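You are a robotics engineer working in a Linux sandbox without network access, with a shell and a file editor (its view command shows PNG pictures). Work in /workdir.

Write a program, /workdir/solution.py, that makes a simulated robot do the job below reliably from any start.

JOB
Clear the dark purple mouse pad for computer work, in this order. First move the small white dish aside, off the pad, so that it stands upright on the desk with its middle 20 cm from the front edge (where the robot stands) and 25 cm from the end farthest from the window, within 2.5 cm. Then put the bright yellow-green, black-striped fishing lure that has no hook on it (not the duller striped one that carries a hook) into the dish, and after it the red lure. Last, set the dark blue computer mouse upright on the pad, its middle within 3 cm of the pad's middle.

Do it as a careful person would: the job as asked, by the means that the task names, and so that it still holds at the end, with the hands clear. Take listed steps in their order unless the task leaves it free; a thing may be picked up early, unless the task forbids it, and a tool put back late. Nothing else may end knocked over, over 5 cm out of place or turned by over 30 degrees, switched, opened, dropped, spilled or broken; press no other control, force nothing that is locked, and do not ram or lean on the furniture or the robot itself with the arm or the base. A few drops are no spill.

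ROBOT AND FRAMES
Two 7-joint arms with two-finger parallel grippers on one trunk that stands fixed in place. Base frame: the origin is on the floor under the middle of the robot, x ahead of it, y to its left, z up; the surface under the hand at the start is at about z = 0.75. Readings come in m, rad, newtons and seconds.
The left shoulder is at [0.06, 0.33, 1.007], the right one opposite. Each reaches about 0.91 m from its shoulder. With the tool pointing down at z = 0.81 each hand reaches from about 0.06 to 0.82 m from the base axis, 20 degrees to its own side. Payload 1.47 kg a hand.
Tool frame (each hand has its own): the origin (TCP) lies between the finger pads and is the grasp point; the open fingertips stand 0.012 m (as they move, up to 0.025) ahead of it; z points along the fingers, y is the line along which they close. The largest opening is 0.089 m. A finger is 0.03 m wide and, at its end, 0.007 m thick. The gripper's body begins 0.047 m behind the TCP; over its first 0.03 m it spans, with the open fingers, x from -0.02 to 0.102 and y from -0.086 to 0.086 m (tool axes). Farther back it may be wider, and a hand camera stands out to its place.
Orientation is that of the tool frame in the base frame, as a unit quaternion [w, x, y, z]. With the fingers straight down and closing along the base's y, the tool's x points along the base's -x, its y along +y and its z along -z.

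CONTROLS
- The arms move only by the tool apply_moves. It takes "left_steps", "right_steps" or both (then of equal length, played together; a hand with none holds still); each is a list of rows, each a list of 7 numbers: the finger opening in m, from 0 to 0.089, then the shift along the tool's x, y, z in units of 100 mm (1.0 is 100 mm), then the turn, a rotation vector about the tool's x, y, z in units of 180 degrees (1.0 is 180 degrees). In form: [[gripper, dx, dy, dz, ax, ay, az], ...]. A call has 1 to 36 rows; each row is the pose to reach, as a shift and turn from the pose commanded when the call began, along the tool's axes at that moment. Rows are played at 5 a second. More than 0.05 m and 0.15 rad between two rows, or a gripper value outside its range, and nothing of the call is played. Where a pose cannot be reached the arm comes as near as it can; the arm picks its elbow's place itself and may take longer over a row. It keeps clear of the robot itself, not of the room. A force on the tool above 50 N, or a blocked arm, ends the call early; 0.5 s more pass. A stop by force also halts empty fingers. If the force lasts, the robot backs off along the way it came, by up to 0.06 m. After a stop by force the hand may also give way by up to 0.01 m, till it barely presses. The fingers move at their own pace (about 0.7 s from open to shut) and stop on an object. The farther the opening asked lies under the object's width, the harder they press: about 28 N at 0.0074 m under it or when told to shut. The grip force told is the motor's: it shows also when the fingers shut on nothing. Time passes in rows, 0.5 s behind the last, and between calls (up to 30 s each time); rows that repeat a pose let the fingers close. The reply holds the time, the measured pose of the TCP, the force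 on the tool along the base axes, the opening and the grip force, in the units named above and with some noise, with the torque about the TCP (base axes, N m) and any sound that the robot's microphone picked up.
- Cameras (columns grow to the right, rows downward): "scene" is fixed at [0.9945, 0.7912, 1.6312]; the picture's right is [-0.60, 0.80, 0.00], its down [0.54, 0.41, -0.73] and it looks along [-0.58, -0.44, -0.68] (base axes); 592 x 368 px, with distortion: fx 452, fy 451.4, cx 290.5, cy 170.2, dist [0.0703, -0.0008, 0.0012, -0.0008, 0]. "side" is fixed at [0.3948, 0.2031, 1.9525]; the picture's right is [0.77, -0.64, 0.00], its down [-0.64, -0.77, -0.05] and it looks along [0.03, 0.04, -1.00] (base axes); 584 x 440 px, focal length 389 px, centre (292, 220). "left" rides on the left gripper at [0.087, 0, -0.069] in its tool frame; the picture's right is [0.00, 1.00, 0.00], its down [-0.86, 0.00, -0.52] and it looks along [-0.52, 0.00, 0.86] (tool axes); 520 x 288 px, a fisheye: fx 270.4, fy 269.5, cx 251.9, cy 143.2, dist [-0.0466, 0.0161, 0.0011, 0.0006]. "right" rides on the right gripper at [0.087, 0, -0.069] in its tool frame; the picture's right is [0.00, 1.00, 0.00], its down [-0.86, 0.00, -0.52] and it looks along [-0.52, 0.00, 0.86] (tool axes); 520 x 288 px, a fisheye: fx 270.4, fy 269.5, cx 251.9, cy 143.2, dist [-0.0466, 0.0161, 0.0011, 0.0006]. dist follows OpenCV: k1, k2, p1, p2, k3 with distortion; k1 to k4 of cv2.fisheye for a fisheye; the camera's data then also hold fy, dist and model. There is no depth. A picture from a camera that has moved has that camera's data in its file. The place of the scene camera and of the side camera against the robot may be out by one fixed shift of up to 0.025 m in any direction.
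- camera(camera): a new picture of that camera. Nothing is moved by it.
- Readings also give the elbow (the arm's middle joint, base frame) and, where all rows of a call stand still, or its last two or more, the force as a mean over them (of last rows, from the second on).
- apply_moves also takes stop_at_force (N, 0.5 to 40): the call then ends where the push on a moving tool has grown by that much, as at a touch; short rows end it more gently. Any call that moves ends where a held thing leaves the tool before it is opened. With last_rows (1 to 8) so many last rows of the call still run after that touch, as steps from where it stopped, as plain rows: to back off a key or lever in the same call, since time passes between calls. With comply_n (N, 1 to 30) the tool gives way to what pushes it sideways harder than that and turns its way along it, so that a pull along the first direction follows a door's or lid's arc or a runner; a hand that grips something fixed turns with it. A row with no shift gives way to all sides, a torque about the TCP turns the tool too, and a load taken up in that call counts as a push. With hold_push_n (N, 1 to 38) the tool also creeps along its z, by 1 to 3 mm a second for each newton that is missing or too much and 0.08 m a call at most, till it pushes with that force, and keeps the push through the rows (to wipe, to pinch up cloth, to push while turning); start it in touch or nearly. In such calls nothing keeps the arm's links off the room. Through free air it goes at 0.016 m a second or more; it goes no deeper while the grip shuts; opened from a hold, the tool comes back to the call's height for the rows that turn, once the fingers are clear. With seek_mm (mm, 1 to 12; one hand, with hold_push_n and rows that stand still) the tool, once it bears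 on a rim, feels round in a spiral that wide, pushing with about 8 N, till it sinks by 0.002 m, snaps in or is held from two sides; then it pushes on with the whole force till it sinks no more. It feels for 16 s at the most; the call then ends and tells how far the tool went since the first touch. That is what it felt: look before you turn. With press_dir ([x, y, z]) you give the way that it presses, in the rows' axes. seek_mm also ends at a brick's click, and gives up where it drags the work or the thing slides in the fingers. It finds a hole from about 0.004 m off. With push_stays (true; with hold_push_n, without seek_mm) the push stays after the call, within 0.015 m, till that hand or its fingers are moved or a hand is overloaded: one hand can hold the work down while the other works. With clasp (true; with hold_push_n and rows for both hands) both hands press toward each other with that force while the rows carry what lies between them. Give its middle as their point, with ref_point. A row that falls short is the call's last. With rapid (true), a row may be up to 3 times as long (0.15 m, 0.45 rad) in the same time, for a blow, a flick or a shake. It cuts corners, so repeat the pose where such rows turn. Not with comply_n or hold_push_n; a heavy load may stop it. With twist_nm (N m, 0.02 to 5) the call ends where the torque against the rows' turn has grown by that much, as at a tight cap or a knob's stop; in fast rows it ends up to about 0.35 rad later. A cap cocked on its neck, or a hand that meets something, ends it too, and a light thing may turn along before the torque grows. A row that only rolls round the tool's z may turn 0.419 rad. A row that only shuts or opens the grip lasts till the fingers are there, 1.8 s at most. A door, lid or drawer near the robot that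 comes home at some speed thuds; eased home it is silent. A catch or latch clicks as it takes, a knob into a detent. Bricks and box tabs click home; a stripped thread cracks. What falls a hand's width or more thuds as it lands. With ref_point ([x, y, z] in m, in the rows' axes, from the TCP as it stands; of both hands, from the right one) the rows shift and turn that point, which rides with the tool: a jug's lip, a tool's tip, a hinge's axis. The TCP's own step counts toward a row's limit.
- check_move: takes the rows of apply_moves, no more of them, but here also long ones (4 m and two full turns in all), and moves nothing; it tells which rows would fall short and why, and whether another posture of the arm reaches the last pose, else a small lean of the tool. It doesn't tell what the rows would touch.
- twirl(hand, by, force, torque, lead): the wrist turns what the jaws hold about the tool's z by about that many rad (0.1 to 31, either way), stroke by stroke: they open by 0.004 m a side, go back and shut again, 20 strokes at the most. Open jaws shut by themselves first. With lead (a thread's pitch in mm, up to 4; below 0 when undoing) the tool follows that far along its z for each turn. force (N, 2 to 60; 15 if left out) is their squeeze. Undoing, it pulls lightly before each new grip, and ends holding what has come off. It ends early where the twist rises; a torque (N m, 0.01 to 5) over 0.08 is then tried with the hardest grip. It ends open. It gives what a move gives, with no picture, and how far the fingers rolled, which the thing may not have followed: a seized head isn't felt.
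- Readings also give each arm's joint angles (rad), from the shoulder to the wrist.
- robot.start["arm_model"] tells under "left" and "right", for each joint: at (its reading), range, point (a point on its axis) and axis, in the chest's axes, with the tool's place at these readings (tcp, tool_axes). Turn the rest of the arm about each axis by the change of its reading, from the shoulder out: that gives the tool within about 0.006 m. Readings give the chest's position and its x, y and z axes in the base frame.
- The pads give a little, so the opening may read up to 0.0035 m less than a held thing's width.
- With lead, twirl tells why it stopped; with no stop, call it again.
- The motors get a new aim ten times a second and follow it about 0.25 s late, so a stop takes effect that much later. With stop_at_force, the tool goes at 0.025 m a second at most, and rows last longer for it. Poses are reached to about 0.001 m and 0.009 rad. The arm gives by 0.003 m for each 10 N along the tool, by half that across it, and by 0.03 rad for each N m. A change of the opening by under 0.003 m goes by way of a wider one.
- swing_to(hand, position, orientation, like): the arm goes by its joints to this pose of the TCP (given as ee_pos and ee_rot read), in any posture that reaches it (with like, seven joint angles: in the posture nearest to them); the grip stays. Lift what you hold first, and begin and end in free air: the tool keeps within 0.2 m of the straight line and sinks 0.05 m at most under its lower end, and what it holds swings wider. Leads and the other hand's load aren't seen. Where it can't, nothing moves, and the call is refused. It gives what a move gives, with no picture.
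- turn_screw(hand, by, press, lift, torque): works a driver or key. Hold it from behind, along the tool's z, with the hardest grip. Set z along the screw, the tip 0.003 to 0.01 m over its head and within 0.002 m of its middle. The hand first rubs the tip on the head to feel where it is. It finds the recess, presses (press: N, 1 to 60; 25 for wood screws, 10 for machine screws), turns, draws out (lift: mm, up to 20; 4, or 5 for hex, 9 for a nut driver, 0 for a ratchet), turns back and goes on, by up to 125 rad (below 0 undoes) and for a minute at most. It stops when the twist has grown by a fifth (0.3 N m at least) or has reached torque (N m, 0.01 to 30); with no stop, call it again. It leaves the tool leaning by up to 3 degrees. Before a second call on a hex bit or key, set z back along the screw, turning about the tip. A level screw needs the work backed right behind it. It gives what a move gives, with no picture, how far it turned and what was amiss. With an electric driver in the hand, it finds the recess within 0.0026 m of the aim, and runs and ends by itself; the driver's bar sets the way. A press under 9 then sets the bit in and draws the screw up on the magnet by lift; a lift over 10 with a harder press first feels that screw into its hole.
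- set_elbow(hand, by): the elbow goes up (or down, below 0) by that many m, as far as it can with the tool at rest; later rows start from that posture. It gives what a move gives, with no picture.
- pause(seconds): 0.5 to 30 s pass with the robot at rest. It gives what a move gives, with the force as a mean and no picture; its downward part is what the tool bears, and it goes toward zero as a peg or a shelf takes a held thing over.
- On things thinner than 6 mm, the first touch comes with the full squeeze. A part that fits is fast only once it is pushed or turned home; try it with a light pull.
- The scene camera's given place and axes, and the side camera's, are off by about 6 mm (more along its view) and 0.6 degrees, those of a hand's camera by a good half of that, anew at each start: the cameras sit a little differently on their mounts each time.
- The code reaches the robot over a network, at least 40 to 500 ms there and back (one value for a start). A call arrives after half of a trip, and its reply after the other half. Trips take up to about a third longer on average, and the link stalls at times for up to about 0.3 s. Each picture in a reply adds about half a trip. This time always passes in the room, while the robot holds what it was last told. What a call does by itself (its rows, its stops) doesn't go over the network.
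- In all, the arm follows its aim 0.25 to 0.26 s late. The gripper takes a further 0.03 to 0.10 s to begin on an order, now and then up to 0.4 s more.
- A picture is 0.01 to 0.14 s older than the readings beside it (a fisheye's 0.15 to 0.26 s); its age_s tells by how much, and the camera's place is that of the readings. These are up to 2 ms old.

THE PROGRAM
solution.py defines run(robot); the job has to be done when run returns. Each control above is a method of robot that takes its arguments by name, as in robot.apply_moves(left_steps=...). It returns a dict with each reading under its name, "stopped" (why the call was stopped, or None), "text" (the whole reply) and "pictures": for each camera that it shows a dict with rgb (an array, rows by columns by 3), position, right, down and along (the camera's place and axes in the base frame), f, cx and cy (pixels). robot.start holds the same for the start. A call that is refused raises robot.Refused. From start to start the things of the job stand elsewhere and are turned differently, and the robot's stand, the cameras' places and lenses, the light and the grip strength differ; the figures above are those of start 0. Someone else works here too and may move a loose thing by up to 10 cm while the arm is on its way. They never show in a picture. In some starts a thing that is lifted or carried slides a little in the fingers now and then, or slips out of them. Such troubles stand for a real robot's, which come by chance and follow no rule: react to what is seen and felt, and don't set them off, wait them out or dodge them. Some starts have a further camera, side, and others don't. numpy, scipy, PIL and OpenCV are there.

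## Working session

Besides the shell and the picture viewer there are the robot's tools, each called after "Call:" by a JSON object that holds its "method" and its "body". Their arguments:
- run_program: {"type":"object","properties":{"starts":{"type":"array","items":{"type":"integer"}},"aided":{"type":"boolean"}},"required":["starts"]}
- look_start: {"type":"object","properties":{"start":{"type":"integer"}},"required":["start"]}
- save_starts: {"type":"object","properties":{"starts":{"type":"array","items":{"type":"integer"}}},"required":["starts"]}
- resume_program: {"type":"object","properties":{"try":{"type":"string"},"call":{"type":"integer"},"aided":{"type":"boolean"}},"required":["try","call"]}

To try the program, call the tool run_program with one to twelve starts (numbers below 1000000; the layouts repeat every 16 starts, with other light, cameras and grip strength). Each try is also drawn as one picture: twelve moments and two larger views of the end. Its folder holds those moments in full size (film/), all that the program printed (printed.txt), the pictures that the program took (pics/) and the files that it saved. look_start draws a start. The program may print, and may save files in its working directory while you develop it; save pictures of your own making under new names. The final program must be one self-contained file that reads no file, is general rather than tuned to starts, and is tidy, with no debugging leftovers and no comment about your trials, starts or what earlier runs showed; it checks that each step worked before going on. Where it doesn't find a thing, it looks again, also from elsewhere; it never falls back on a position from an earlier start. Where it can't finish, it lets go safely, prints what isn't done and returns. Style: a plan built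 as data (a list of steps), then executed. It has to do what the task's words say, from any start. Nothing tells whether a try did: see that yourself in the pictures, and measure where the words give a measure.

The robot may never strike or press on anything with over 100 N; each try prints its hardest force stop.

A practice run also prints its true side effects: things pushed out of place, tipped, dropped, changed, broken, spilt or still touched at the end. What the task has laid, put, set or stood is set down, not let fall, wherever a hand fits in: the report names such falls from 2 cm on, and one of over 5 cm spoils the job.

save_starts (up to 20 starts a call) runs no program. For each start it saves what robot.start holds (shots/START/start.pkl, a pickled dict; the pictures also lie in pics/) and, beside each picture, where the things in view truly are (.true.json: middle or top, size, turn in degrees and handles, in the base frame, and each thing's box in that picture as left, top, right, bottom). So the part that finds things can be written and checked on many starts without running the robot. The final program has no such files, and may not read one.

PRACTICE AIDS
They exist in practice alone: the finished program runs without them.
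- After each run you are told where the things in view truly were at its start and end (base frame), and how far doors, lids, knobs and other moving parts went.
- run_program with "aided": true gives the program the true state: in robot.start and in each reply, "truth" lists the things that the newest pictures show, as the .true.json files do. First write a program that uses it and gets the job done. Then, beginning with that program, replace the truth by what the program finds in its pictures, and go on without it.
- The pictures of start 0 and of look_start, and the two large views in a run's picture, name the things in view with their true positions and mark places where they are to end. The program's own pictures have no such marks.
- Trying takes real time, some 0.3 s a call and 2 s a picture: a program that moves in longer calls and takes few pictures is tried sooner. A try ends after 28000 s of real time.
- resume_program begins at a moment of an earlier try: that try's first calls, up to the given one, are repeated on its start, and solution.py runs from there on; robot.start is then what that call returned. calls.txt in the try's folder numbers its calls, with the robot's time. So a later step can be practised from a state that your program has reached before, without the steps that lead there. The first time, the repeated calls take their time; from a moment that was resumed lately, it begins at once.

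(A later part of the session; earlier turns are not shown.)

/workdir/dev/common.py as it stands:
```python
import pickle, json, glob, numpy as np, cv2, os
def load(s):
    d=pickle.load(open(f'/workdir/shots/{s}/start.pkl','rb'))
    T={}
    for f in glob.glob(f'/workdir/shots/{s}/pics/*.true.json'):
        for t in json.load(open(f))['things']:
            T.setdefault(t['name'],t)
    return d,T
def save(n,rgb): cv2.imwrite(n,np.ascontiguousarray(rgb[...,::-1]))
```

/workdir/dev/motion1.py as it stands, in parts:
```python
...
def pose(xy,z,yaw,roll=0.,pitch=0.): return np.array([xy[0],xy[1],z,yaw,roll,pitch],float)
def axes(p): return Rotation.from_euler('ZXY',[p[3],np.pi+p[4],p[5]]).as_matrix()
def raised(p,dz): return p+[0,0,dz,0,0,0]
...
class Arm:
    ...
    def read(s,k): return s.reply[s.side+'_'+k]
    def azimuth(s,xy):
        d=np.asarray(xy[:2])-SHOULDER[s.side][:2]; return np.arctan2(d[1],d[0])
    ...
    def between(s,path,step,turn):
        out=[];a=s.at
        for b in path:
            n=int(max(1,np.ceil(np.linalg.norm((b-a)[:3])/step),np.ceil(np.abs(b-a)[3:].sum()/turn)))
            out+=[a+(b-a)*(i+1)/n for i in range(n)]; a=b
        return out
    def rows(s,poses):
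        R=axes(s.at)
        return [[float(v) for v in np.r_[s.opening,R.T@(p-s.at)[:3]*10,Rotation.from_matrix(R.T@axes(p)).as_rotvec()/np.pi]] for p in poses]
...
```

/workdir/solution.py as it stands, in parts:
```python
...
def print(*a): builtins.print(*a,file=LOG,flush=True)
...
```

Call:
{"method": "run_program", "body": {"starts": [16,17,18,19,20,21,22,23], "aided": true}}

```text
start 16: the program ran to its end; ended at 151 s after 96 calls; force stops 0; side effects: none; picture: runs/007_start16/film.png
truly, at the start (base frame, m): trinket dish middle [0.709, 0.156, 0.765], turned -90.0 degrees; desk front top [0.335, 0.32, 0.75], turned -90.0 degrees; lime lure middle [0.236, 0.257, 0.756], turned 89.0 degrees; red lure middle [0.664, -0.153, 0.756], turned 10.0 degrees; computer mouse middle [0.402, 0.227, 0.769], turned 29.0 degrees; mouse pad middle [0.709, 0.156, 0.751], turned -90.0 degrees; scroll wheel middle [0.39, 0.249, 0.771], turned to 0.0 degrees (shut 0.0, open 360.0); scale hook middle [0.531, 0.317, 0.757], turned to -0.1 degrees (shut -100.0, open 100.0); battery lid middle [0.6, 0.316, 0.778], turned to -0.0 degrees (shut 0.0, open 120.0); scale unit button middle [0.648, 0.298, 0.78], slid to -0.0 (shut 0.0, open 0.002); scale zero button middle [0.648, 0.315, 0.78], slid to -0.0 (shut 0.0, open 0.002); scale power button middle [0.649, 0.333, 0.78], slid to -0.0 (shut 0.0, open 0.002); fish scale middle [0.655, 0.315, 0.764], turned -91.0 degrees; small link pack middle [0.667, 0.466, 0.754], turned -77.0 degrees; shad lure middle [0.634, 0.531, 0.757], turned -99.0 degrees; link pack lid middle [0.703, 0.471, 0.76], turned to -0.0 degrees (shut 0.0, open 170.0)
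truly, at the end (base frame, m): trinket dish middle [0.402, -0.054, 0.762], turned -53.0 degrees; desk front top [0.335, 0.32, 0.75], turned -90.0 degrees; lime lure middle [0.391, -0.043, 0.769], turned 42.0 degrees; red lure middle [0.413, -0.068, 0.764], turned 41.0 degrees; computer mouse middle [0.71, 0.157, 0.771], turned 75.0 degrees; mouse pad middle [0.71, 0.156, 0.751], turned -91.0 degrees; scale hook middle [0.531, 0.317, 0.757], turned to -0.1 degrees (shut -100.0, open 100.0); battery lid middle [0.6, 0.316, 0.778], turned to -0.0 degrees (shut 0.0, open 120.0); treble hook middle [0.608, 0.496, 0.757], turned 175.0 degrees; treble hook middle [0.6, 0.546, 0.757], turned 170.0 degrees; scale power button middle [0.649, 0.333, 0.78], slid to -0.0 (shut 0.0, open 0.002); scale zero button middle [0.648, 0.315, 0.78], slid to -0.0 (shut 0.0, open 0.002); shad lure middle [0.634, 0.531, 0.757], turned -99.0 degrees; fish scale middle [0.655, 0.315, 0.764], turned -91.0 degrees; small link pack middle [0.667, 0.466, 0.754], turned -77.0 degrees; link pack lid middle [0.703, 0.471, 0.76], turned to -0.0 degrees (shut 0.0, open 170.0)
truly, parts that move: scroll wheel turns from 0 (shut) to 360 (open) degrees: 0 at the start, 0 to 0 on the way, -0 at the end; scale hook turns from -100 (shut) to 100 (open) degrees: -0.1 at the start, -0.1 to -0.1 on the way, -0.1 at the end; battery lid turns from 0 (shut) to 120 (open) degrees: -0 at the start, -0 to -0 on the way, -0 at the end; scale unit button slides from 0 (shut) to 2 (open) mm: -0 at the start, -0 to -0 on the way, -0 at the end; scale zero button slides from 0 (shut) to 2 (open) mm: -0 at the start, -0 to -0 on the way, -0 at the end; scale power button slides from 0 (shut) to 2 (open) mm: -0 at the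 start, -0 to -0 on the way, -0 at the end; link pack lid turns from 0 (shut) to 170 (open) degrees: -0 at the start, -0 to -0 on the way, -0 at the end; scale ring turns from -100 (shut) to 100 (open) degrees: 15.1 at the start, 15.1 to 15.1 on the way, 15.1 at the end

start 17: the program ran to its end; ended at 186 s after 96 calls; force stops 0; side effects: none; picture: runs/007_start17/film.png
truly, at the start (base frame, m): trinket dish middle [0.71, 0.055, 0.765], turned -90.0 degrees; desk front top [0.335, 0.22, 0.75], turned -90.0 degrees; lime lure middle [0.436, 0.326, 0.756], turned -79.0 degrees; red lure middle [0.596, -0.331, 0.756], turned 32.0 degrees; computer mouse middle [0.32, 0.076, 0.769], turned 122.0 degrees; mouse pad middle [0.71, 0.055, 0.751], turned -91.0 degrees; scale hook middle [0.531, 0.217, 0.757], turned to -0.1 degrees (shut -100.0, open 100.0); battery lid middle [0.6, 0.215, 0.778], turned to -0.0 degrees (shut 0.0, open 120.0); scroll wheel middle [0.299, 0.063, 0.771], turned to 0.0 degrees (shut 0.0, open 360.0); scale unit button middle [0.648, 0.197, 0.78], slid to -0.0 (shut 0.0, open 0.002); scale zero button middle [0.648, 0.215, 0.78], slid to -0.0 (shut 0.0, open 0.002); scale power button middle [0.649, 0.232, 0.78], slid to -0.0 (shut 0.0, open 0.002); fish scale middle [0.655, 0.215, 0.764], turned -91.0 degrees; small link pack middle [0.667, 0.365, 0.754], turned -77.0 degrees; link pack lid middle [0.703, 0.371, 0.76], turned to -0.0 degrees (shut 0.0, open 170.0); shad lure middle [0.634, 0.431, 0.757], turned -99.0 degrees
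truly, at the end (base frame, m): trinket dish middle [0.396, -0.154, 0.762], turned -48.0 degrees; desk front top [0.335, 0.22, 0.75], turned -90.0 degrees; lime lure middle [0.407, -0.145, 0.768], turned -61.0 degrees; red lure middle [0.384, -0.163, 0.764], turned -49.0 degrees; computer mouse middle [0.71, 0.058, 0.771], turned 68.0 degrees; mouse pad middle [0.71, 0.055, 0.751], turned -91.0 degrees; treble hook middle [0.601, 0.446, 0.757], turned 170.0 degrees; shad lure middle [0.634, 0.431, 0.757], turned -99.0 degrees; scale hook middle [0.531, 0.217, 0.757], turned to -0.1 degrees (shut -100.0, open 100.0); load stem middle [0.568, 0.216, 0.764], slid to -0.0 (shut -0.001, open 0.006); battery lid middle [0.6, 0.215, 0.778], turned to -0.0 degrees (shut 0.0, open 120.0); small link pack middle [0.667, 0.365, 0.754], turned -77.0 degrees; link pack lid middle [0.703, 0.371, 0.76], turned to -0.0 degrees (shut 0.0, open 170.0); fish scale middle [0.655, 0.215, 0.764], turned -91.0 degrees; treble hook middle [0.73, 0.451, 0.758], turned -88.0 degrees; perch lure middle [0.721, 0.516, 0.757], turned -81.0 degrees
truly, parts that move: scale hook turns from -100 (shut) to 100 (open) degrees: -0.1 at the start, -0.1 to -0.1 on the way, -0.1 at the end; battery lid turns from 0 (shut) to 120 (open) degrees: -0 at the start, -0 to -0 on the way, -0 at the end; scroll wheel turns from 0 (shut) to 360 (open) degrees: 0 at the start, 0 to 0 on the way, -0 at the end; scale unit button slides from 0 (shut) to 2 (open) mm: -0 at the start, -0 to -0 on the way, -0 at the end; scale zero button slides from 0 (shut) to 2 (open) mm: -0 at the start, -0 to -0 on the way, -0 at the end; scale power button slides from 0 (shut) to 2 (open) mm: -0 at the start, -0 to -0 on the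 way, -0 at the end; link pack lid turns from 0 (shut) to 170 (open) degrees: -0 at the start, -0 to -0 on the way, -0 at the end; load stem slides from -1 (shut) to 6 (open) mm: -0 at the start, -0 to -0 on the way, -0 at the end

start 18: the program ran to its end; ended at 174 s after 96 calls; force stops 0; side effects: none; picture: runs/007_start18/film.png
truly, at the start (base frame, m): trinket dish middle [0.71, 0.105, 0.765], turned -90.0 degrees; desk front top [0.335, 0.27, 0.75], turned -90.0 degrees; lime lure middle [0.231, 0.193, 0.756], turned -135.0 degrees; red lure middle [0.599, -0.093, 0.756], turned -128.0 degrees; computer mouse middle [0.35, 0.097, 0.769], turned -100.0 degrees; mouse pad middle [0.71, 0.105, 0.751], turned -91.0 degrees; scroll wheel middle [0.374, 0.093, 0.771], turned to 0.0 degrees (shut 0.0, open 360.0); scale hook middle [0.531, 0.267, 0.757], turned to -0.1 degrees (shut -100.0, open 100.0); battery lid middle [0.6, 0.265, 0.778], turned to -0.0 degrees (shut 0.0, open 120.0); scale unit button middle [0.648, 0.247, 0.78], slid to -0.0 (shut 0.0, open 0.002); scale zero button middle [0.648, 0.265, 0.78], slid to -0.0 (shut 0.0, open 0.002); scale power button middle [0.649, 0.282, 0.78], slid to -0.0 (shut 0.0, open 0.002); fish scale middle [0.655, 0.265, 0.764], turned -91.0 degrees; pliers middle [0.743, -0.252, 0.758], turned -82.0 degrees; small link pack middle [0.667, 0.415, 0.754], turned -77.0 degrees; treble hook middle [0.601, 0.496, 0.757], turned 170.0 degrees
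truly, at the end (base frame, m): trinket dish middle [0.402, -0.104, 0.762], turned -49.0 degrees; desk front top [0.335, 0.27, 0.75], turned -90.0 degrees; lime lure middle [0.404, -0.095, 0.768], turned -140.0 degrees; red lure middle [0.413, -0.12, 0.764], turned -142.0 degrees; computer mouse middle [0.709, 0.104, 0.771], turned -108.0 degrees; mouse pad middle [0.71, 0.105, 0.751], turned -91.0 degrees; scale hook middle [0.531, 0.267, 0.757], turned to -0.1 degrees (shut -100.0, open 100.0); treble hook middle [0.608, 0.446, 0.757], turned 175.0 degrees; treble hook middle [0.601, 0.496, 0.757], turned 170.0 degrees; load stem middle [0.568, 0.266, 0.764], slid to -0.0 (shut -0.001, open 0.006); battery lid middle [0.6, 0.265, 0.778], turned to -0.0 degrees (shut 0.0, open 120.0); shad lure middle [0.634, 0.481, 0.757], turned -99.0 degrees; scale power button middle [0.649, 0.282, 0.78], slid to -0.0 (shut 0.0, open 0.002); scale zero button middle [0.648, 0.265, 0.78], slid to -0.0 (shut 0.0, open 0.002); scale unit button middle [0.648, 0.247, 0.78], slid to -0.0 (shut 0.0, open 0.002); small link pack middle [0.667, 0.415, 0.754], turned -77.0 degrees
truly, parts that move: scroll wheel turns from 0 (shut) to 360 (open) degrees: 0 at the start, 0 to 0 on the way, 0 at the end; scale hook turns from -100 (shut) to 100 (open) degrees: -0.1 at the start, -0.1 to -0.1 on the way, -0.1 at the end; battery lid turns from 0 (shut) to 120 (open) degrees: -0 at the start, -0 to -0 on the way, -0 at the end; scale unit button slides from 0 (shut) to 2 (open) mm: -0 at the start, -0 to -0 on the way, -0 at the end; scale zero button slides from 0 (shut) to 2 (open) mm: -0 at the start, -0 to -0 on the way, -0 at the end; scale power button slides from 0 (shut) to 2 (open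) mm: -0 at the start, -0 to -0 on the way, -0 at the end; link pack lid turns from 0 (shut) to 170 (open) degrees: -0 at the start, -0 to -0 on the way, -0 at the end; load stem slides from -1 (shut) to 6 (open) mm: -0 at the start, -0 to -0 on the way, -0 at the end

start 19: the program ran to its end; ended at 178 s after 96 calls; force stops 0; side effects: none; picture: runs/007_start19/film.png
truly, at the start (base frame, m): trinket dish middle [0.709, 0.156, 0.765], turned -90.0 degrees; desk front top [0.335, 0.32, 0.75], turned -90.0 degrees; lime lure middle [0.262, 0.102, 0.756], turned -176.0 degrees; red lure middle [0.542, -0.127, 0.756], turned 16.0 degrees; computer mouse middle [0.42, 0.3, 0.769], turned 106.0 degrees; mouse pad middle [0.709, 0.156, 0.751], turned -90.0 degrees; scroll wheel middle [0.396, 0.293, 0.771], turned to 0.0 degrees (shut 0.0, open 360.0); scale hook middle [0.531, 0.317, 0.757], turned to -0.1 degrees (shut -100.0, open 100.0); battery lid middle [0.6, 0.316, 0.778], turned to -0.0 degrees (shut 0.0, open 120.0); scale unit button middle [0.648, 0.298, 0.78], slid to -0.0 (shut 0.0, open 0.002); scale zero button middle [0.648, 0.315, 0.78], slid to -0.0 (shut 0.0, open 0.002); scale power button middle [0.649, 0.333, 0.78], slid to -0.0 (shut 0.0, open 0.002); fish scale middle [0.655, 0.315, 0.764], turned -91.0 degrees; pliers middle [0.743, -0.202, 0.758], turned -82.0 degrees; treble hook middle [0.608, 0.496, 0.757], turned 175.0 degrees; small link pack middle [0.667, 0.466, 0.754], turned -77.0 degrees
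truly, at the end (base frame, m): trinket dish middle [0.403, -0.052, 0.762], turned -53.0 degrees; desk front top [0.335, 0.32, 0.75], turned -90.0 degrees; lime lure middle [0.394, -0.042, 0.769], turned -134.0 degrees; red lure middle [0.416, -0.065, 0.764], turned -134.0 degrees; computer mouse middle [0.71, 0.156, 0.771], turned 76.0 degrees; mouse pad middle [0.71, 0.156, 0.751], turned -91.0 degrees; scale hook middle [0.531, 0.317, 0.757], turned to -0.1 degrees (shut -100.0, open 100.0); load stem middle [0.568, 0.316, 0.764], slid to -0.0 (shut -0.001, open 0.006); battery lid middle [0.6, 0.316, 0.778], turned to -0.0 degrees (shut 0.0, open 120.0); treble hook middle [0.608, 0.496, 0.757], turned 175.0 degrees; treble hook middle [0.6, 0.546, 0.757], turned 170.0 degrees; scale power button middle [0.649, 0.333, 0.78], slid to -0.0 (shut 0.0, open 0.002); scale zero button middle [0.648, 0.315, 0.78], slid to -0.0 (shut 0.0, open 0.002); scale unit button middle [0.648, 0.298, 0.78], slid to -0.0 (shut 0.0, open 0.002); shad lure middle [0.634, 0.531, 0.757], turned -99.0 degrees; fish scale middle [0.655, 0.315, 0.764], turned -91.0 degrees
truly, parts that move: scroll wheel turns from 0 (shut) to 360 (open) degrees: 0 at the start, 0 to 0 on the way, 0 at the end; scale hook turns from -100 (shut) to 100 (open) degrees: -0.1 at the start, -0.1 to -0.1 on the way, -0.1 at the end; battery lid turns from 0 (shut) to 120 (open) degrees: -0 at the start, -0 to -0 on the way, -0 at the end; scale unit button slides from 0 (shut) to 2 (open) mm: -0 at the start, -0 to -0 on the way, -0 at the end; scale zero button slides from 0 (shut) to 2 (open) mm: -0 at the start, -0 to -0 on the way, -0 at the end; scale power button slides from 0 (shut) to 2 (open) mm: -0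 at the start, -0 to -0 on the way, -0 at the end; link pack lid turns from 0 (shut) to 170 (open) degrees: -0 at the start, -0 to -0 on the way, -0 at the end; scale ring turns from -100 (shut) to 100 (open) degrees: 15.1 at the start, 15.1 to 15.1 on the way, 15.1 at the end

start 20: the program ran to its end; ended at 177 s after 96 calls; force stops 0; side effects: none; picture: runs/007_start20/film.png
truly, at the start (base frame, m): trinket dish middle [0.71, 0.055, 0.765], turned -90.0 degrees; desk front top [0.335, 0.22, 0.75], turned -90.0 degrees; lime lure middle [0.24, 0.044, 0.756], turned 11.0 degrees; red lure middle [0.533, -0.211, 0.756], turned 131.0 degrees; computer mouse middle [0.453, 0.083, 0.769], turned -57.0 degrees; mouse pad middle [0.71, 0.055, 0.751], turned -91.0 degrees; scale hook middle [0.531, 0.217, 0.757], turned to -0.1 degrees (shut -100.0, open 100.0); battery lid middle [0.6, 0.215, 0.778], turned to -0.0 degrees (shut 0.0, open 120.0); scroll wheel middle [0.474, 0.096, 0.771], turned to 0.0 degrees (shut 0.0, open 360.0); scale unit button middle [0.648, 0.197, 0.78], slid to -0.0 (shut 0.0, open 0.002); scale zero button middle [0.648, 0.215, 0.78], slid to -0.0 (shut 0.0, open 0.002); scale power button middle [0.649, 0.232, 0.78], slid to -0.0 (shut 0.0, open 0.002); fish scale middle [0.655, 0.215, 0.764], turned -91.0 degrees; small link pack middle [0.667, 0.365, 0.754], turned -77.0 degrees; link pack lid middle [0.703, 0.371, 0.76], turned to -0.0 degrees (shut 0.0, open 170.0); shad lure middle [0.634, 0.431, 0.757], turned -99.0 degrees
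truly, at the end (base frame, m): trinket dish middle [0.399, -0.152, 0.762], turned -48.0 degrees; desk front top [0.335, 0.22, 0.75], turned -90.0 degrees; lime lure middle [0.409, -0.145, 0.769], turned -59.0 degrees; red lure middle [0.383, -0.164, 0.764], turned 132.0 degrees; computer mouse middle [0.71, 0.054, 0.771], turned -113.0 degrees; mouse pad middle [0.71, 0.055, 0.751], turned -91.0 degrees; treble hook middle [0.601, 0.446, 0.757], turned 170.0 degrees; shad lure middle [0.634, 0.431, 0.757], turned -99.0 degrees; scale hook middle [0.531, 0.217, 0.757], turned to -0.1 degrees (shut -100.0, open 100.0); battery lid middle [0.6, 0.215, 0.778], turned to -0.0 degrees (shut 0.0, open 120.0); small link pack middle [0.667, 0.365, 0.754], turned -77.0 degrees; scale power button middle [0.649, 0.232, 0.78], slid to -0.0 (shut 0.0, open 0.002); scale zero button middle [0.648, 0.215, 0.78], slid to -0.0 (shut 0.0, open 0.002); link pack lid middle [0.703, 0.371, 0.76], turned to -0.0 degrees (shut 0.0, open 170.0); scale unit button middle [0.648, 0.197, 0.78], slid to -0.0 (shut 0.0, open 0.002); fish scale middle [0.655, 0.215, 0.764], turned -91.0 degrees
truly, parts that move: scale hook turns from -100 (shut) to 100 (open) degrees: -0.1 at the start, -0.1 to -0.1 on the way, -0.1 at the end; battery lid turns from 0 (shut) to 120 (open) degrees: -0 at the start, -0 to -0 on the way, -0 at the end; scroll wheel turns from 0 (shut) to 360 (open) degrees: 0 at the start, 0 to 0 on the way, 0 at the end; scale unit button slides from 0 (shut) to 2 (open) mm: -0 at the start, -0 to -0 on the way, -0 at the end; scale zero button slides from 0 (shut) to 2 (open) mm: -0 at the start, -0 to -0 on the way, -0 at the end; scale power button slides from 0 (shut) to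 2 (open) mm: -0 at the start, -0 to -0 on the way, -0 at the end; link pack lid turns from 0 (shut) to 170 (open) degrees: -0 at the start, -0 to -0 on the way, -0 at the end; battery lid catch turns from 0 (shut) to 30 (open) degrees: -0 at the start, -0 to -0 on the way, -0 at the end

start 21: the program ran to its end; ended at 149 s after 96 calls; force stops 0; side effects: none; picture: runs/007_start21/film.png
truly, at the start (base frame, m): trinket dish middle [0.709, 0.156, 0.765], turned -90.0 degrees; desk front top [0.335, 0.32, 0.75], turned -90.0 degrees; lime lure middle [0.309, 0.326, 0.756], turned 128.0 degrees; red lure middle [0.534, -0.118, 0.756], turned 86.0 degrees; computer mouse middle [0.412, 0.36, 0.769], turned 106.0 degrees; mouse pad middle [0.709, 0.156, 0.751], turned -90.0 degrees; scroll wheel middle [0.388, 0.353, 0.771], turned to 0.0 degrees (shut 0.0, open 360.0); scale hook middle [0.531, 0.317, 0.757], turned to -0.1 degrees (shut -100.0, open 100.0); battery lid middle [0.6, 0.316, 0.778], turned to -0.0 degrees (shut 0.0, open 120.0); scale power button middle [0.649, 0.333, 0.78], slid to -0.0 (shut 0.0, open 0.002); scale zero button middle [0.648, 0.315, 0.78], slid to -0.0 (shut 0.0, open 0.002); scale unit button middle [0.648, 0.298, 0.78], slid to -0.0 (shut 0.0, open 0.002); fish scale middle [0.655, 0.315, 0.764], turned -91.0 degrees; treble hook middle [0.608, 0.496, 0.757], turned 175.0 degrees; treble hook middle [0.6, 0.546, 0.757], turned 170.0 degrees; small link pack middle [0.667, 0.466, 0.754], turned -77.0 degrees
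truly, at the end (base frame, m): trinket dish middle [0.396, -0.055, 0.762], turned -51.0 degrees; desk front top [0.335, 0.32, 0.75], turned -90.0 degrees; lime lure middle [0.408, -0.044, 0.77], turned 140.0 degrees; red lure middle [0.385, -0.066, 0.764], turned 134.0 degrees; computer mouse middle [0.713, 0.156, 0.771], turned 74.0 degrees; mouse pad middle [0.71, 0.156, 0.751], turned -91.0 degrees; scale hook middle [0.531, 0.317, 0.757], turned to -0.1 degrees (shut -100.0, open 100.0); battery lid middle [0.6, 0.316, 0.778], turned to -0.0 degrees (shut 0.0, open 120.0); treble hook middle [0.608, 0.496, 0.757], turned 175.0 degrees; treble hook middle [0.6, 0.546, 0.757], turned 170.0 degrees; scale power button middle [0.649, 0.333, 0.78], slid to -0.0 (shut 0.0, open 0.002); scale zero button middle [0.648, 0.315, 0.78], slid to -0.0 (shut 0.0, open 0.002); scale unit button middle [0.648, 0.298, 0.78], slid to -0.0 (shut 0.0, open 0.002); shad lure middle [0.634, 0.531, 0.757], turned -99.0 degrees; fish scale middle [0.655, 0.315, 0.764], turned -91.0 degrees; small link pack middle [0.667, 0.466, 0.754], turned -77.0 degrees
truly, parts that move: scroll wheel turns from 0 (shut) to 360 (open) degrees: 0 at the start, 0 to 0 on the way, 0 at the end; scale hook turns from -100 (shut) to 100 (open) degrees: -0.1 at the start, -0.1 to -0.1 on the way, -0.1 at the end; battery lid turns from 0 (shut) to 120 (open) degrees: -0 at the start, -0 to -0 on the way, -0 at the end; scale power button slides from 0 (shut) to 2 (open) mm: -0 at the start, -0 to -0 on the way, -0 at the end; scale zero button slides from 0 (shut) to 2 (open) mm: -0 at the start, -0 to -0 on the way, -0 at the end; scale unit button slides from 0 (shut) to 2 (open) mm: -0 at the start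, -0 to -0 on the way, -0 at the end; link pack lid turns from 0 (shut) to 170 (open) degrees: -0 at the start, -0 to -0 on the way, -0 at the end; scale ring turns from -100 (shut) to 100 (open) degrees: 15.1 at the start, 15.1 to 15.1 on the way, 15.1 at the end

start 22: the program ran to its end; ended at 188 s after 96 calls; force stops 0; side effects: none; picture: runs/007_start22/film.png
truly, at the start (base frame, m): trinket dish middle [0.71, 0.055, 0.765], turned -90.0 degrees; desk front top [0.335, 0.22, 0.75], turned -90.0 degrees; lime lure middle [0.26, 0.082, 0.756], turned -62.0 degrees; red lure middle [0.686, -0.123, 0.756], turned 93.0 degrees; computer mouse middle [0.268, -0.05, 0.769], turned -78.0 degrees; mouse pad middle [0.71, 0.055, 0.751], turned -91.0 degrees; pliers middle [0.743, -0.302, 0.758], turned -82.0 degrees; tackle box catch middle [0.802, -0.29, 0.779], turned to -0.0 degrees (shut 0.0, open 30.0); scale hook middle [0.531, 0.217, 0.757], turned to -0.1 degrees (shut -100.0, open 100.0); scale ring middle [0.557, 0.216, 0.764], turned to 15.1 degrees (shut -100.0, open 100.0); load stem middle [0.568, 0.216, 0.764], slid to -0.0 (shut -0.001, open 0.006); battery lid middle [0.6, 0.215, 0.778], turned to -0.0 degrees (shut 0.0, open 120.0); large sinker middle [0.827, -0.362, 0.765], turned -90.0 degrees; tackle box lid middle [0.874, -0.29, 0.788], turned to -0.0 degrees (shut 0.0, open 115.0); scale unit button middle [0.648, 0.197, 0.78], slid to -0.0 (shut 0.0, open 0.002); scale zero button middle [0.648, 0.215, 0.78], slid to -0.0 (shut 0.0, open 0.002)
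truly, at the end (base frame, m): trinket dish middle [0.396, -0.157, 0.762], turned -48.0 degrees; desk front top [0.335, 0.22, 0.75], turned -90.0 degrees; lime lure middle [0.407, -0.148, 0.769], turned -53.0 degrees; red lure middle [0.387, -0.165, 0.764], turned -56.0 degrees; computer mouse middle [0.709, 0.055, 0.771], turned -113.0 degrees; mouse pad middle [0.71, 0.055, 0.751], turned -91.0 degrees; shad lure middle [0.634, 0.431, 0.757], turned -99.0 degrees; scale hook middle [0.531, 0.217, 0.757], turned to -0.1 degrees (shut -100.0, open 100.0); battery lid middle [0.6, 0.215, 0.778], turned to -0.0 degrees (shut 0.0, open 120.0); small link pack middle [0.667, 0.365, 0.754], turned -77.0 degrees; scale power button middle [0.649, 0.232, 0.78], slid to -0.0 (shut 0.0, open 0.002); scale zero button middle [0.648, 0.215, 0.78], slid to -0.0 (shut 0.0, open 0.002); link pack lid middle [0.703, 0.371, 0.76], turned to -0.0 degrees (shut 0.0, open 170.0); fish scale middle [0.655, 0.215, 0.764], turned -91.0 degrees; treble hook middle [0.73, 0.451, 0.758], turned -88.0 degrees; perch lure middle [0.721, 0.516, 0.757], turned -81.0 degrees
truly, parts that move: tackle box catch turns from 0 (shut) to 30 (open) degrees: -0 at the start, -0 to -0 on the way, -0 at the end; scale hook turns from -100 (shut) to 100 (open) degrees: -0.1 at the start, -0.1 to -0.1 on the way, -0.1 at the end; scale ring turns from -100 (shut) to 100 (open) degrees: 15.1 at the start, 15.1 to 15.1 on the way, 15.1 at the end; load stem slides from -1 (shut) to 6 (open) mm: -0 at the start, -0 to -0 on the way, -0 at the end; battery lid turns from 0 (shut) to 120 (open) degrees: -0 at the start, -0 to -0 on the way, -0 at the end; tackle box lid turns from 0 (shut) to 115 (open) degrees: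 -0 at the start, -0 to -0 on the way, -0 at the end; scale unit button slides from 0 (shut) to 2 (open) mm: -0 at the start, -0 to -0 on the way, -0 at the end; scale zero button slides from 0 (shut) to 2 (open) mm: -0 at the start, -0 to -0 on the way, -0 at the end

start 23: the program ran to its end; ended at 197 s after 97 calls; force stops 0; side effects: none; picture: runs/007_start23/film.png
truly, at the start (base frame, m): trinket dish middle [0.71, 0.105, 0.765], turned -90.0 degrees; desk front top [0.335, 0.27, 0.75], turned -90.0 degrees; lime lure middle [0.254, 0.266, 0.756], turned -40.0 degrees; red lure middle [0.502, -0.064, 0.756], turned -90.0 degrees; computer mouse middle [0.331, 0.07, 0.769], turned 17.0 degrees; mouse pad middle [0.71, 0.105, 0.751], turned -91.0 degrees; scroll wheel middle [0.324, 0.093, 0.771], turned to 0.0 degrees (shut 0.0, open 360.0); scale hook middle [0.531, 0.267, 0.757], turned to -0.1 degrees (shut -100.0, open 100.0); battery lid middle [0.6, 0.265, 0.778], turned to -0.0 degrees (shut 0.0, open 120.0); pliers middle [0.743, -0.252, 0.758], turned -82.0 degrees; scale unit button middle [0.648, 0.247, 0.78], slid to -0.0 (shut 0.0, open 0.002); scale zero button middle [0.648, 0.265, 0.78], slid to -0.0 (shut 0.0, open 0.002); scale power button middle [0.649, 0.282, 0.78], slid to -0.0 (shut 0.0, open 0.002); tackle box catch middle [0.802, -0.24, 0.779], turned to -0.0 degrees (shut 0.0, open 30.0); fish scale middle [0.655, 0.265, 0.764], turned -91.0 degrees; treble hook middle [0.608, 0.446, 0.757], turned 175.0 degrees
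truly, at the end (base frame, m): trinket dish middle [0.716, 0.109, 0.765], turned -88.0 degrees; desk front top [0.335, 0.27, 0.75], turned -90.0 degrees; lime lure middle [0.253, 0.264, 0.756], turned -41.0 degrees; red lure middle [0.611, -0.01, 0.756], turned -42.0 degrees; computer mouse middle [0.714, 0.107, 0.79], turned 70.0 degrees; mouse pad middle [0.71, 0.106, 0.751], turned -90.0 degrees; scale hook middle [0.531, 0.267, 0.757], turned to -0.1 degrees (shut -100.0, open 100.0); treble hook middle [0.608, 0.446, 0.757], turned 175.0 degrees; treble hook middle [0.601, 0.496, 0.757], turned 170.0 degrees; battery lid middle [0.6, 0.265, 0.778], turned to -0.0 degrees (shut 0.0, open 120.0); shad lure middle [0.634, 0.481, 0.757], turned -99.0 degrees; scale power button middle [0.649, 0.282, 0.78], slid to -0.0 (shut 0.0, open 0.002); scale zero button middle [0.648, 0.265, 0.78], slid to -0.0 (shut 0.0, open 0.002); scale unit button middle [0.648, 0.247, 0.78], slid to -0.0 (shut 0.0, open 0.002); small link pack middle [0.667, 0.415, 0.754], turned -77.0 degrees; fish scale middle [0.655, 0.265, 0.764], turned -91.0 degrees
truly, parts that move: scroll wheel turns from 0 (shut) to 360 (open) degrees: 0 at the start, 0 to 0 on the way, -0 at the end; scale hook turns from -100 (shut) to 100 (open) degrees: -0.1 at the start, -0.1 to -0.1 on the way, -0.1 at the end; battery lid turns from 0 (shut) to 120 (open) degrees: -0 at the start, -0 to -0 on the way, -0 at the end; scale unit button slides from 0 (shut) to 2 (open) mm: -0 at the start, -0 to -0 on the way, -0 at the end; scale zero button slides from 0 (shut) to 2 (open) mm: -0 at the start, -0 to -0 on the way, -0 at the end; scale power button slides from 0 (shut) to 2 (open) mm: -0 at the start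, -0 to -0 on the way, -0 at the end; tackle box catch turns from 0 (shut) to 30 (open) degrees: -0 at the start, -0 to -0 on the way, -0 at the end; link pack lid turns from 0 (shut) to 170 (open) degrees: -0 at the start, -0 to -0 on the way, -0 at the end
```

```bash
cd /workdir
grep -v swing runs/007_start23/log.txt | sed 's/ j \[.*//' | cut -c1-200; grep -hE "no:|off|STOP" runs/007_start{16,17,18,19,20,21,22}/log.txt; for s in 16 17 18 19 20 21 22; do grep -A8 "^red" runs/007_start$s/log.txt | grep -E "shut|down|out" | awk '{printf "%s %s %s %s w=%s | ", $1,$4,$5,$6,$8}'; echo; done
```

```text
reach True 0.4967921230598308 0.20813761563171995
   pre [0.71, 0.105, 0.765] -90.0 0 w 0.0255 z 0.8065
   in [0.71, 0.105, 0.765] -90.0 0 w 0.0255 z 0.7845
   shut [0.71, 0.106, 0.765] -90.0 1 w 0.0133 z 0.7845
   up [0.716, 0.109, 0.765] -89.0 0 w 0.0 z 0.8199
   STOP stopped in row 1 (right hand): the held thing left the tool; the commanded pose is now the measured one
   over [0.716, 0.109, 0.765] -89.0 0 w 0.0 z 0.8197
   down [0.716, 0.109, 0.765] -89.0 0 w 0.0 z 0.7758
   out [0.716, 0.109, 0.765] -89.0 0 w 0.0223 z 0.8024
lime lure left
   off [ 0.     -0.0003  0.0147  0.0021  0.0014  0.0038] [0.077, -0.618, 0.419, 3.161, 0.431, 0.597, -0.635]
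   touch [0.254, 0.266, 0.756] -40.0 1 w 0.0422 z 0.7844
   off [-0.0002 -0.0001  0.0149  0.0021  0.0014  0.0038] [0.077, -0.632, 0.415, 3.159, 0.428, 0.613, -0.634]
   off [-0.0002 -0.0001  0.015   0.0021  0.0014  0.0038] [0.077, -0.632, 0.415, 3.159, 0.428, 0.613, -0.634]
   shut [0.253, 0.264, 0.756] -41.0 1 w 0.0 z 0.7867
   off [-0.0005  0.0007  0.0141  0.0021  0.0014  0.0038] [0.065, -0.857, 0.372, 3.121, 0.367, 0.871, -0.623]
   up [0.253, 0.264, 0.756] -41.0 1 w 0.0 z 0.8258
   off [-0.0004  0.0002  0.0165 -0.0024  0.0003  0.002 ] [0.124, 0.983, 0.358, 1.002, -0.318, 1.203, 0.119]
   over [0.253, 0.264, 0.756] -41.0 1 w 0.0 z 0.8282
   off [-0.0007 -0.0011  0.0158 -0.0024  0.0003  0.002 ] [0.127, 1.031, 0.344, 1.031, -0.326, 1.124, 0.127]
   down [0.253, 0.264, 0.756] -41.0 1 w 0.0 z 0.7875
   off [-0.0007 -0.0013  0.016  -0.0024  0.0003  0.002 ] [0.127, 1.031, 0.344, 1.033, -0.326, 1.124, 0.127]
   open [0.253, 0.264, 0.756] -41.0 1 w 0.0078 z 0.7877
   off [-0.0003 -0.001   0.0159 -0.0024  0.0007  0.0039] [0.129, 0.983, 0.349, 1.0, -0.311, 1.201, 0.117]
   out [0.253, 0.264, 0.756] -41.0 1 w 0.0078 z 0.8276
   dish [0.716, 0.109, 0.765]
   off [-0.0013 -0.0005  0.0153 -0.0049  0.0023  0.0059] [0.01, 0.583, 0.344, 1.78, -0.398, 0.426, 0.264]
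   off [-0.0013 -0.001   0.0164 -0.0053  0.      0.0043] [-0.065, 0.459, 0.452, 1.714, -0.323, 0.621, 0.202]
red lure left
   touch [0.502, -0.064, 0.756] -90.0 0 w 0.0415 z 0.7739
   shut [0.502, -0.064, 0.756] -90.0 0 w 0.0309 z 0.776
   up [0.502, -0.065, 0.796] -90.0 0 w 0.0309 z 0.8161
   over [0.614, -0.008, 0.796] -41.0 0 w 0.0309 z 0.8165
   down [0.613, -0.008, 0.758] -41.0 0 w 0.0309 z 0.7785
   open [0.612, -0.01, 0.756] -42.0 21 w 0.0383 z 0.7785
   out [0.612, -0.01, 0.756] -42.0 21 w 0.0383 z 0.8185
   dish [0.716, 0.109, 0.765]
   in [0.331, 0.07, 0.769] 17.0 3 w 0.0885 z 0.7803
   shut [0.332, 0.071, 0.769] 17.0 2 w 0.0617 z 0.7804
   up [0.331, 0.07, 0.808] 17.0 2 w 0.0617 z 0.8196
0.5358108862880355 True
   over [0.712, 0.106, 0.805] 70.0 3 w 0.0611 z 0.8188
   off [ 0.0029  0.0001  0.0083 -0.0019 -0.0008  0.0098] [0.29, 0.724, 0.047, 1.597, -0.051, 0.513, 0.026]
   down [0.714, 0.107, 0.79] 70.0 4 w 0.0611 z 0.8034
   out [0.714, 0.107, 0.79] 70.0 4 w 0.0851 z 0.8704
[-0.      0.      0.0028  0.0004  0.0002  0.0004] [0.001  0.0007 0.006  0.0025 0.0022 0.0032]
shut 0.756] 11.0 1 w=0.0308 | down 0.774] 40.0 1 w=0.0308 | out 0.764] 41.0 11 w=0.0383 | 
shut 0.756] 34.0 0 w=0.031 | down 0.776] -52.0 1 w=0.0303 | out 0.764] -49.0 3 w=0.0391 | 
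shut 0.756] -127.0 1 w=0.0309 | down 0.777] -143.0 1 w=0.0309 | out 0.764] -142.0 5 w=0.0384 | 
shut 0.756] 16.0 0 w=0.0311 | down 0.773] -138.0 0 w=0.0311 | out 0.764] -134.0 3 w=0.0386 | 
shut 0.756] 136.0 3 w=0.0281 | down 0.776] 129.0 14 w=0.0268 | out 0.764] 132.0 1 w=0.0363 | 
shut 0.756] 86.0 1 w=0.0307 | down 0.773] 136.0 0 w=0.0307 | out 0.764] 134.0 1 w=0.0384 | 
shut 0.756] 94.0 1 w=0.0309 | down 0.774] -37.0 3 w=0.0284 | out 0.764] -56.0 0 w=0.0392 | 
```

```bash
cd /workdir; cp solution.py dev/aided1.py
cat dev/motion1.py > solution.py; cat >> solution.py <<'E'
LOG=open('log.txt','w')
def run(robot):
    A={k:Arm(robot,k) for k in ('left','right')}
    def swing(a,like):
        sg=1 if a.side=='left' else -1
        p=pose([0.40,sg*0.42],1.05,0)
        x,y,z,w=Rotation.from_matrix(axes(p)).as_quat()
        a.reply=robot.swing_to(hand=a.side,position=p[:3].tolist(),orientation=[float(v) for v in (w,x,y,z)],like=like); a.at=p
        print(a.side,a.read('joint angles'),a.read('elbow'),a.reply['clock'],file=LOG)
    def ok(a,path):
        r=robot.check_move(**{a.side+'_steps':a.rows(a.between(path,0.25,0.7))})['text']
        if 'short' not in r: return '.'
        if 'joint' in r: return r[r.index('joint')+6]
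        if 'stretched' in r: return 'S'
        print(r,file=LOG); return 'X'
    for like in ([-0.3,-0.4,0,2.2,0,1.35,-0.25],[-1.6,0.6,1.3,2.2,-0.6,1.2,0.3],[-1.6,1.0,1.4,2.2,-1.0,1.4,0.5]):
        for a in A.values(): swing(a,like)
        a=A['left']
        for x in (0.215,0.25,0.30):
            line=''
            for y in (-0.15,0.0,0.15,0.25,0.33,0.42,0.52):
                for tw in (-1.5,0,1.5):
                    g=pose([x,y],0.775,a.azimuth([x,y])+tw); t=pose([0.45,-0.15],0.785,a.azimuth([0.45,-0.15]))
                    line+=ok(a,[raised(g,0.12),g,raised(g,0.04),raised(t,0.04),t])
                line+=' '
            print(x,line,file=LOG,flush=True)
E
```

```text
(no output)
```

Call:
{"method": "run_program", "body": {"starts": [1], "aided": true}}

```text
start 1: the program ran to its end; ended at 30 s after 195 calls; force stops 0; side effects: none; picture: runs/008_start1/film.png
truly, at the start (base frame, m): trinket dish middle [0.71, 0.055, 0.765], turned -90.0 degrees; desk front top [0.335, 0.22, 0.75], turned -90.0 degrees; lime lure middle [0.436, 0.326, 0.756], turned -79.0 degrees; red lure middle [0.596, -0.331, 0.756], turned 32.0 degrees; computer mouse middle [0.32, 0.076, 0.769], turned 122.0 degrees; mouse pad middle [0.71, 0.055, 0.751], turned -91.0 degrees; scale hook middle [0.531, 0.217, 0.757], turned to -0.1 degrees (shut -100.0, open 100.0); battery lid middle [0.6, 0.215, 0.778], turned to -0.0 degrees (shut 0.0, open 120.0); scroll wheel middle [0.299, 0.063, 0.771], turned to 0.0 degrees (shut 0.0, open 360.0); scale unit button middle [0.648, 0.197, 0.78], slid to -0.0 (shut 0.0, open 0.002); scale zero button middle [0.648, 0.215, 0.78], slid to -0.0 (shut 0.0, open 0.002); scale power button middle [0.649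, 0.232, 0.78], slid to -0.0 (shut 0.0, open 0.002); fish scale middle [0.655, 0.215, 0.764], turned -91.0 degrees; small link pack middle [0.667, 0.365, 0.754], turned -77.0 degrees; pliers middle [0.743, -0.302, 0.758], turned -82.0 degrees; shad lure middle [0.634, 0.431, 0.757], turned -99.0 degrees
truly, at the end (base frame, m): trinket dish middle [0.71, 0.055, 0.765], turned -90.0 degrees; desk front top [0.335, 0.22, 0.75], turned -90.0 degrees; lime lure middle [0.436, 0.326, 0.756], turned -79.0 degrees; red lure middle [0.596, -0.331, 0.756], turned 32.0 degrees; computer mouse middle [0.32, 0.076, 0.769], turned 122.0 degrees; mouse pad middle [0.71, 0.055, 0.751], turned -91.0 degrees; shad lure middle [0.634, 0.431, 0.757], turned -99.0 degrees; scale hook middle [0.531, 0.217, 0.757], turned to -0.1 degrees (shut -100.0, open 100.0); battery lid middle [0.6, 0.215, 0.778], turned to -0.0 degrees (shut 0.0, open 120.0); small link pack middle [0.667, 0.365, 0.754], turned -77.0 degrees; scale power button middle [0.649, 0.232, 0.78], slid to -0.0 (shut 0.0, open 0.002); link pack lid middle [0.703, 0.371, 0.76], turned to -0.0 degrees (shut 0.0, open 170.0); fish scale middle [0.655, 0.215, 0.764], turned -91.0 degrees; perch lure middle [0.721, 0.516, 0.757], turned -81.0 degrees
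truly, parts that move: scale hook turns from -100 (shut) to 100 (open) degrees: -0.1 at the start, -0.1 to -0.1 on the way, -0.1 at the end; battery lid turns from 0 (shut) to 120 (open) degrees: -0 at the start, -0 to -0 on the way, -0 at the end; scroll wheel turns from 0 (shut) to 360 (open) degrees: 0 at the start, 0 to 0 on the way, 0 at the end; scale unit button slides from 0 (shut) to 2 (open) mm: -0 at the start, -0 to -0 on the way, -0 at the end; scale zero button slides from 0 (shut) to 2 (open) mm: -0 at the start, -0 to -0 on the way, -0 at the end; scale power button slides from 0 (shut) to 2 (open) mm: -0 at the start, -0 to -0 on the way, -0 at the end; link pack lid turns from 0 (shut) to 170 (open) degrees: -0 at the start, -0 to -0 on the way, -0 at the end
```

```bash
cd /workdir; cut -c1-200 $(ls -d runs/* | tail -1)/log.txt | head -40
```

```text
left [-0.265, -0.436, 0.003, 2.225, 0.005, 1.351, -0.265] [-0.015, 0.308, 1.2942] 3.5
right [-0.262, -0.433, 0.0, 2.22, 0.003, 1.354, -0.262] [-0.0121, -0.3089, 1.2956] 6.7
left hand would fall short: row 4, 5, 6 (row 4: the arm would meet the robot's body; short by 0.096 m and 0.0 rad; another posture of the arm reaches the last pose)
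0.215 ... ... ... 111 22X 111 ... 
0.25 ... ... ... ... ..1 ... ... 
0.3 ... ... ... ... ... ... ... 
left [-0.663, -0.463, 0.323, 2.22, 0.15, 1.365, -0.408] [0.0007, 0.2622, 1.2905] 12.6
right [-0.663, -0.461, 0.323, 2.22, 0.148, 1.365, -0.405] [0.0043, -0.2633, 1.2904] 13.8
left hand would fall short: row 4, 5, 6 (row 4: the arm would meet the robot's body; short by 0.105 m and 0.0 rad; another posture of the arm reaches the last pose)
left hand would fall short: row 4, 10, 11 (row 4: the arm would meet the robot's body; short by 0.012 m and 0.0 rad; another posture of the arm reaches the last pose)
0.215 ... ... ... 111 22X 11X ... 
left hand would fall short: row 4, 9, 10 (row 4: the arm would meet the robot's body; short by 0.01 m and 0.0 rad; another posture of the arm reaches the last pose)
0.25 ... ... ... ... ..X ... ... 
0.3 ... ... ... ... ... ... ... 
left [-1.974, 0.974, 2.241, 2.155, -0.71, 1.691, 0.449] [0.0081, 0.5487, 1.2001] 21.9
right [-1.972, 0.974, 2.241, 2.155, -0.712, 1.693, 0.452] [0.0087, -0.552, 1.2011] 24.9
left hand would fall short: row 4, 5 (row 4: the arm would meet the robot's body; short by 0.08 m and 0.0 rad; another posture of the arm reaches the last pose)
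left hand would fall short: row 3, 4 (row 3: the arm would meet the robot's body; short by 0.078 m and 0.0 rad; another posture of the arm reaches the last pose)
left hand would fall short: row 3, 4 (row 3: the arm would meet the robot's body; short by 0.077 m and 0.0 rad; another posture of the arm reaches the last pose)
left hand would fall short: row 4, 5, 6 (row 4: the arm would meet the robot's body; short by 0.11 m and 0.0 rad; another posture of the arm reaches the last pose)
left hand would fall short: row 3, 4, 5 (row 3: the arm would meet the robot's body; short by 0.112 m and 0.0 rad; another posture of the arm reaches the last pose)
left hand would fall short: row 4, 5, 6 (row 4: the arm would meet the robot's body; short by 0.1 m and 0.0 rad; another posture of the arm reaches the last pose)
left hand would fall short: row 3, 4, 5, 6, 7, 8 (row 3: the arm would meet the robot's body; short by 0.099 m and 0.0 rad; another posture of the arm reaches the last pose)
left hand would fall short: row 2, 3, 4, 5, 6, 7 (row 2: the arm would meet the robot's body; short by 0.104 m and 0.0 rad; another posture of the arm reaches the last pose)
left hand would fall short: row 4, 5, 6, 7, 8, 9, 10 (row 4: the arm would meet the robot's body; short by 0.099 m and 0.0 rad; another posture of the arm reaches the last pose)
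left hand would fall short: row 5, 6, 7, 8 (row 5: the arm would meet the robot's body; short by 0.201 m and 0.07 rad; another posture of the arm reaches the last pose)
left hand would fall short: row 5, 6, 7, 8 (row 5: the arm would meet the robot's body; short by 0.211 m and 0.524 rad; another posture of the arm reaches the last pose)
left hand would fall short: row 7, 8, 9, 10, 11, 12 (row 7: the arm would meet the robot's body; short by 0.103 m and 0.489 rad; another posture of the arm reaches the last pose)
0.215 ... ... ... XXX XXX XXX XXX 
left hand would fall short: row 4 (row 4: the arm would meet the robot's body; short by 0.058 m and 0.0 rad; another posture of the arm reaches the last pose)
left hand would fall short: row 3 (row 3: the arm would meet the robot's body; short by 0.019 m and 0.0 rad; another posture of the arm reaches the last pose)
left hand would fall short: row 3 (row 3: the arm would meet the robot's body; short by 0.03 m and 0.0 rad; another posture of the arm reaches the last pose)
left hand would fall short: row 4, 5, 6 (row 4: the arm would meet the robot's body; short by 0.092 m and 0.0 rad; another posture of the arm reaches the last pose)
left hand would fall short: row 2, 3 (row 2: the arm would meet the robot's body; short by 0.08 m and 0.0 rad; another posture of the arm reaches the last pose)
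left hand would fall short: row 4, 5 (row 4: the arm would meet the robot's body; short by 0.069 m and 0.0 rad; another posture of the arm reaches the last pose)
left hand would fall short: row 3, 4, 5, 6, 7, 8 (row 3: the arm would meet the robot's body; short by 0.073 m and 0.0 rad; another posture of the arm reaches the last pose)
left hand would fall short: row 2, 3, 4, 5, 6, 7 (row 2: the arm would meet the robot's body; short by 0.08 m and 0.0 rad; another posture of the arm reaches the last pose)
left hand would fall short: row 4, 5, 6, 7, 8, 9, 10, 11 (row 4: the arm would meet the robot's body; short by 0.06 m and 0.0 rad; another posture of the arm reaches the last pose)
0.25 ... ... ... XXX XXX XXX ... 
0.3 ... ... ... ... ... ... ... 
```

```bash
cd /workdir
cat > dev/geo.py <<'E'
import numpy as np, cv2, pickle, glob
def project(pic,pts):
    d=np.asarray(pts,float)-pic['position']
    x,y,z=d@pic['right'],d@pic['down'],d@pic['along']
    r=np.maximum(np.hypot(x,y),1e-9); k=pic.get('dist',np.zeros(5))
    if pic.get('model')=='fisheye':
        t=np.arctan2(r,z); s=t*(1+k[0]*t**2+k[1]*t**4+k[2]*t**6+k[3]*t**8)/r
    else:
        z=np.maximum(z,1e-3); q=np.minimum((r/z)**2,2); s=(1+k[0]*q+k[1]*q*q)/z
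    return np.stack([pic['cx']+pic['f']*s*x,pic['cy']+pic.get('fy',pic['f'])*s*y],-1)
def ortho(pic,lo,hi,z,res):
    X,Y=np.meshgrid(np.arange(lo[0],hi[0],res),np.arange(lo[1],hi[1],res))
    uv=project(pic,np.stack([X,Y,X*0+z],-1)).astype(np.float32)
    return cv2.remap(pic['rgb'],uv[...,0],uv[...,1],cv2.INTER_LINEAR)
def data(pat='0*'):
    for f in sorted(glob.glob(f'/workdir/runs/{pat}/data.pkl')):
        yield f.split('/')[-2],pickle.load(open(f,'rb'))
E
python3 - <<'E'
import sys; sys.path.insert(0,'dev')
from geo import *
from common import save
rows=[]
for name,D in data():
    tiles=[]
    for tag,cam,n,z in [('near','left','lime lure',.758),('lime lure top',None,'lime lure',.758),('lime lure pre',None,'lime lure',.758),('far','left','perch lure',.758),('far','right','red lure',.757),('red lure top',None,'red lure',.757),('red lure pre',None,'red lure',.757),('far','right','pliers',.757),('near','left','computer mouse',.768),('mouse top',None,'computer mouse',.768),('mouse pre',None,'computer mouse',.768),('dish top',None,'trinket dish',.777),('dish pre',None,'trinket dish',.777),('red lure placed',None,'trinket dish',.774),('mouse placed',None,'computer mouse',.77)]:
        d=[d for d in D if d['tag']==tag and cam in (None,d['cam'])][0]
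        if n=='perch lure': c=np.array(d['known']['desk front']['top'])+[0.386,0.296,0]
        else: c=np.array(d['known'].get(n,{'centre':[0,0,0]})['centre'])
        im=ortho(d['pic'],c-0.064,c+0.0635,z,0.001)[:128,:128].copy()
        im[64,60:69]=255; im[60:69,64]=255
        tiles.append(im)
    rows.append(np.hstack(tiles))
save('dev/a.png',np.vstack(rows))
E
```

```text
(no output)
```

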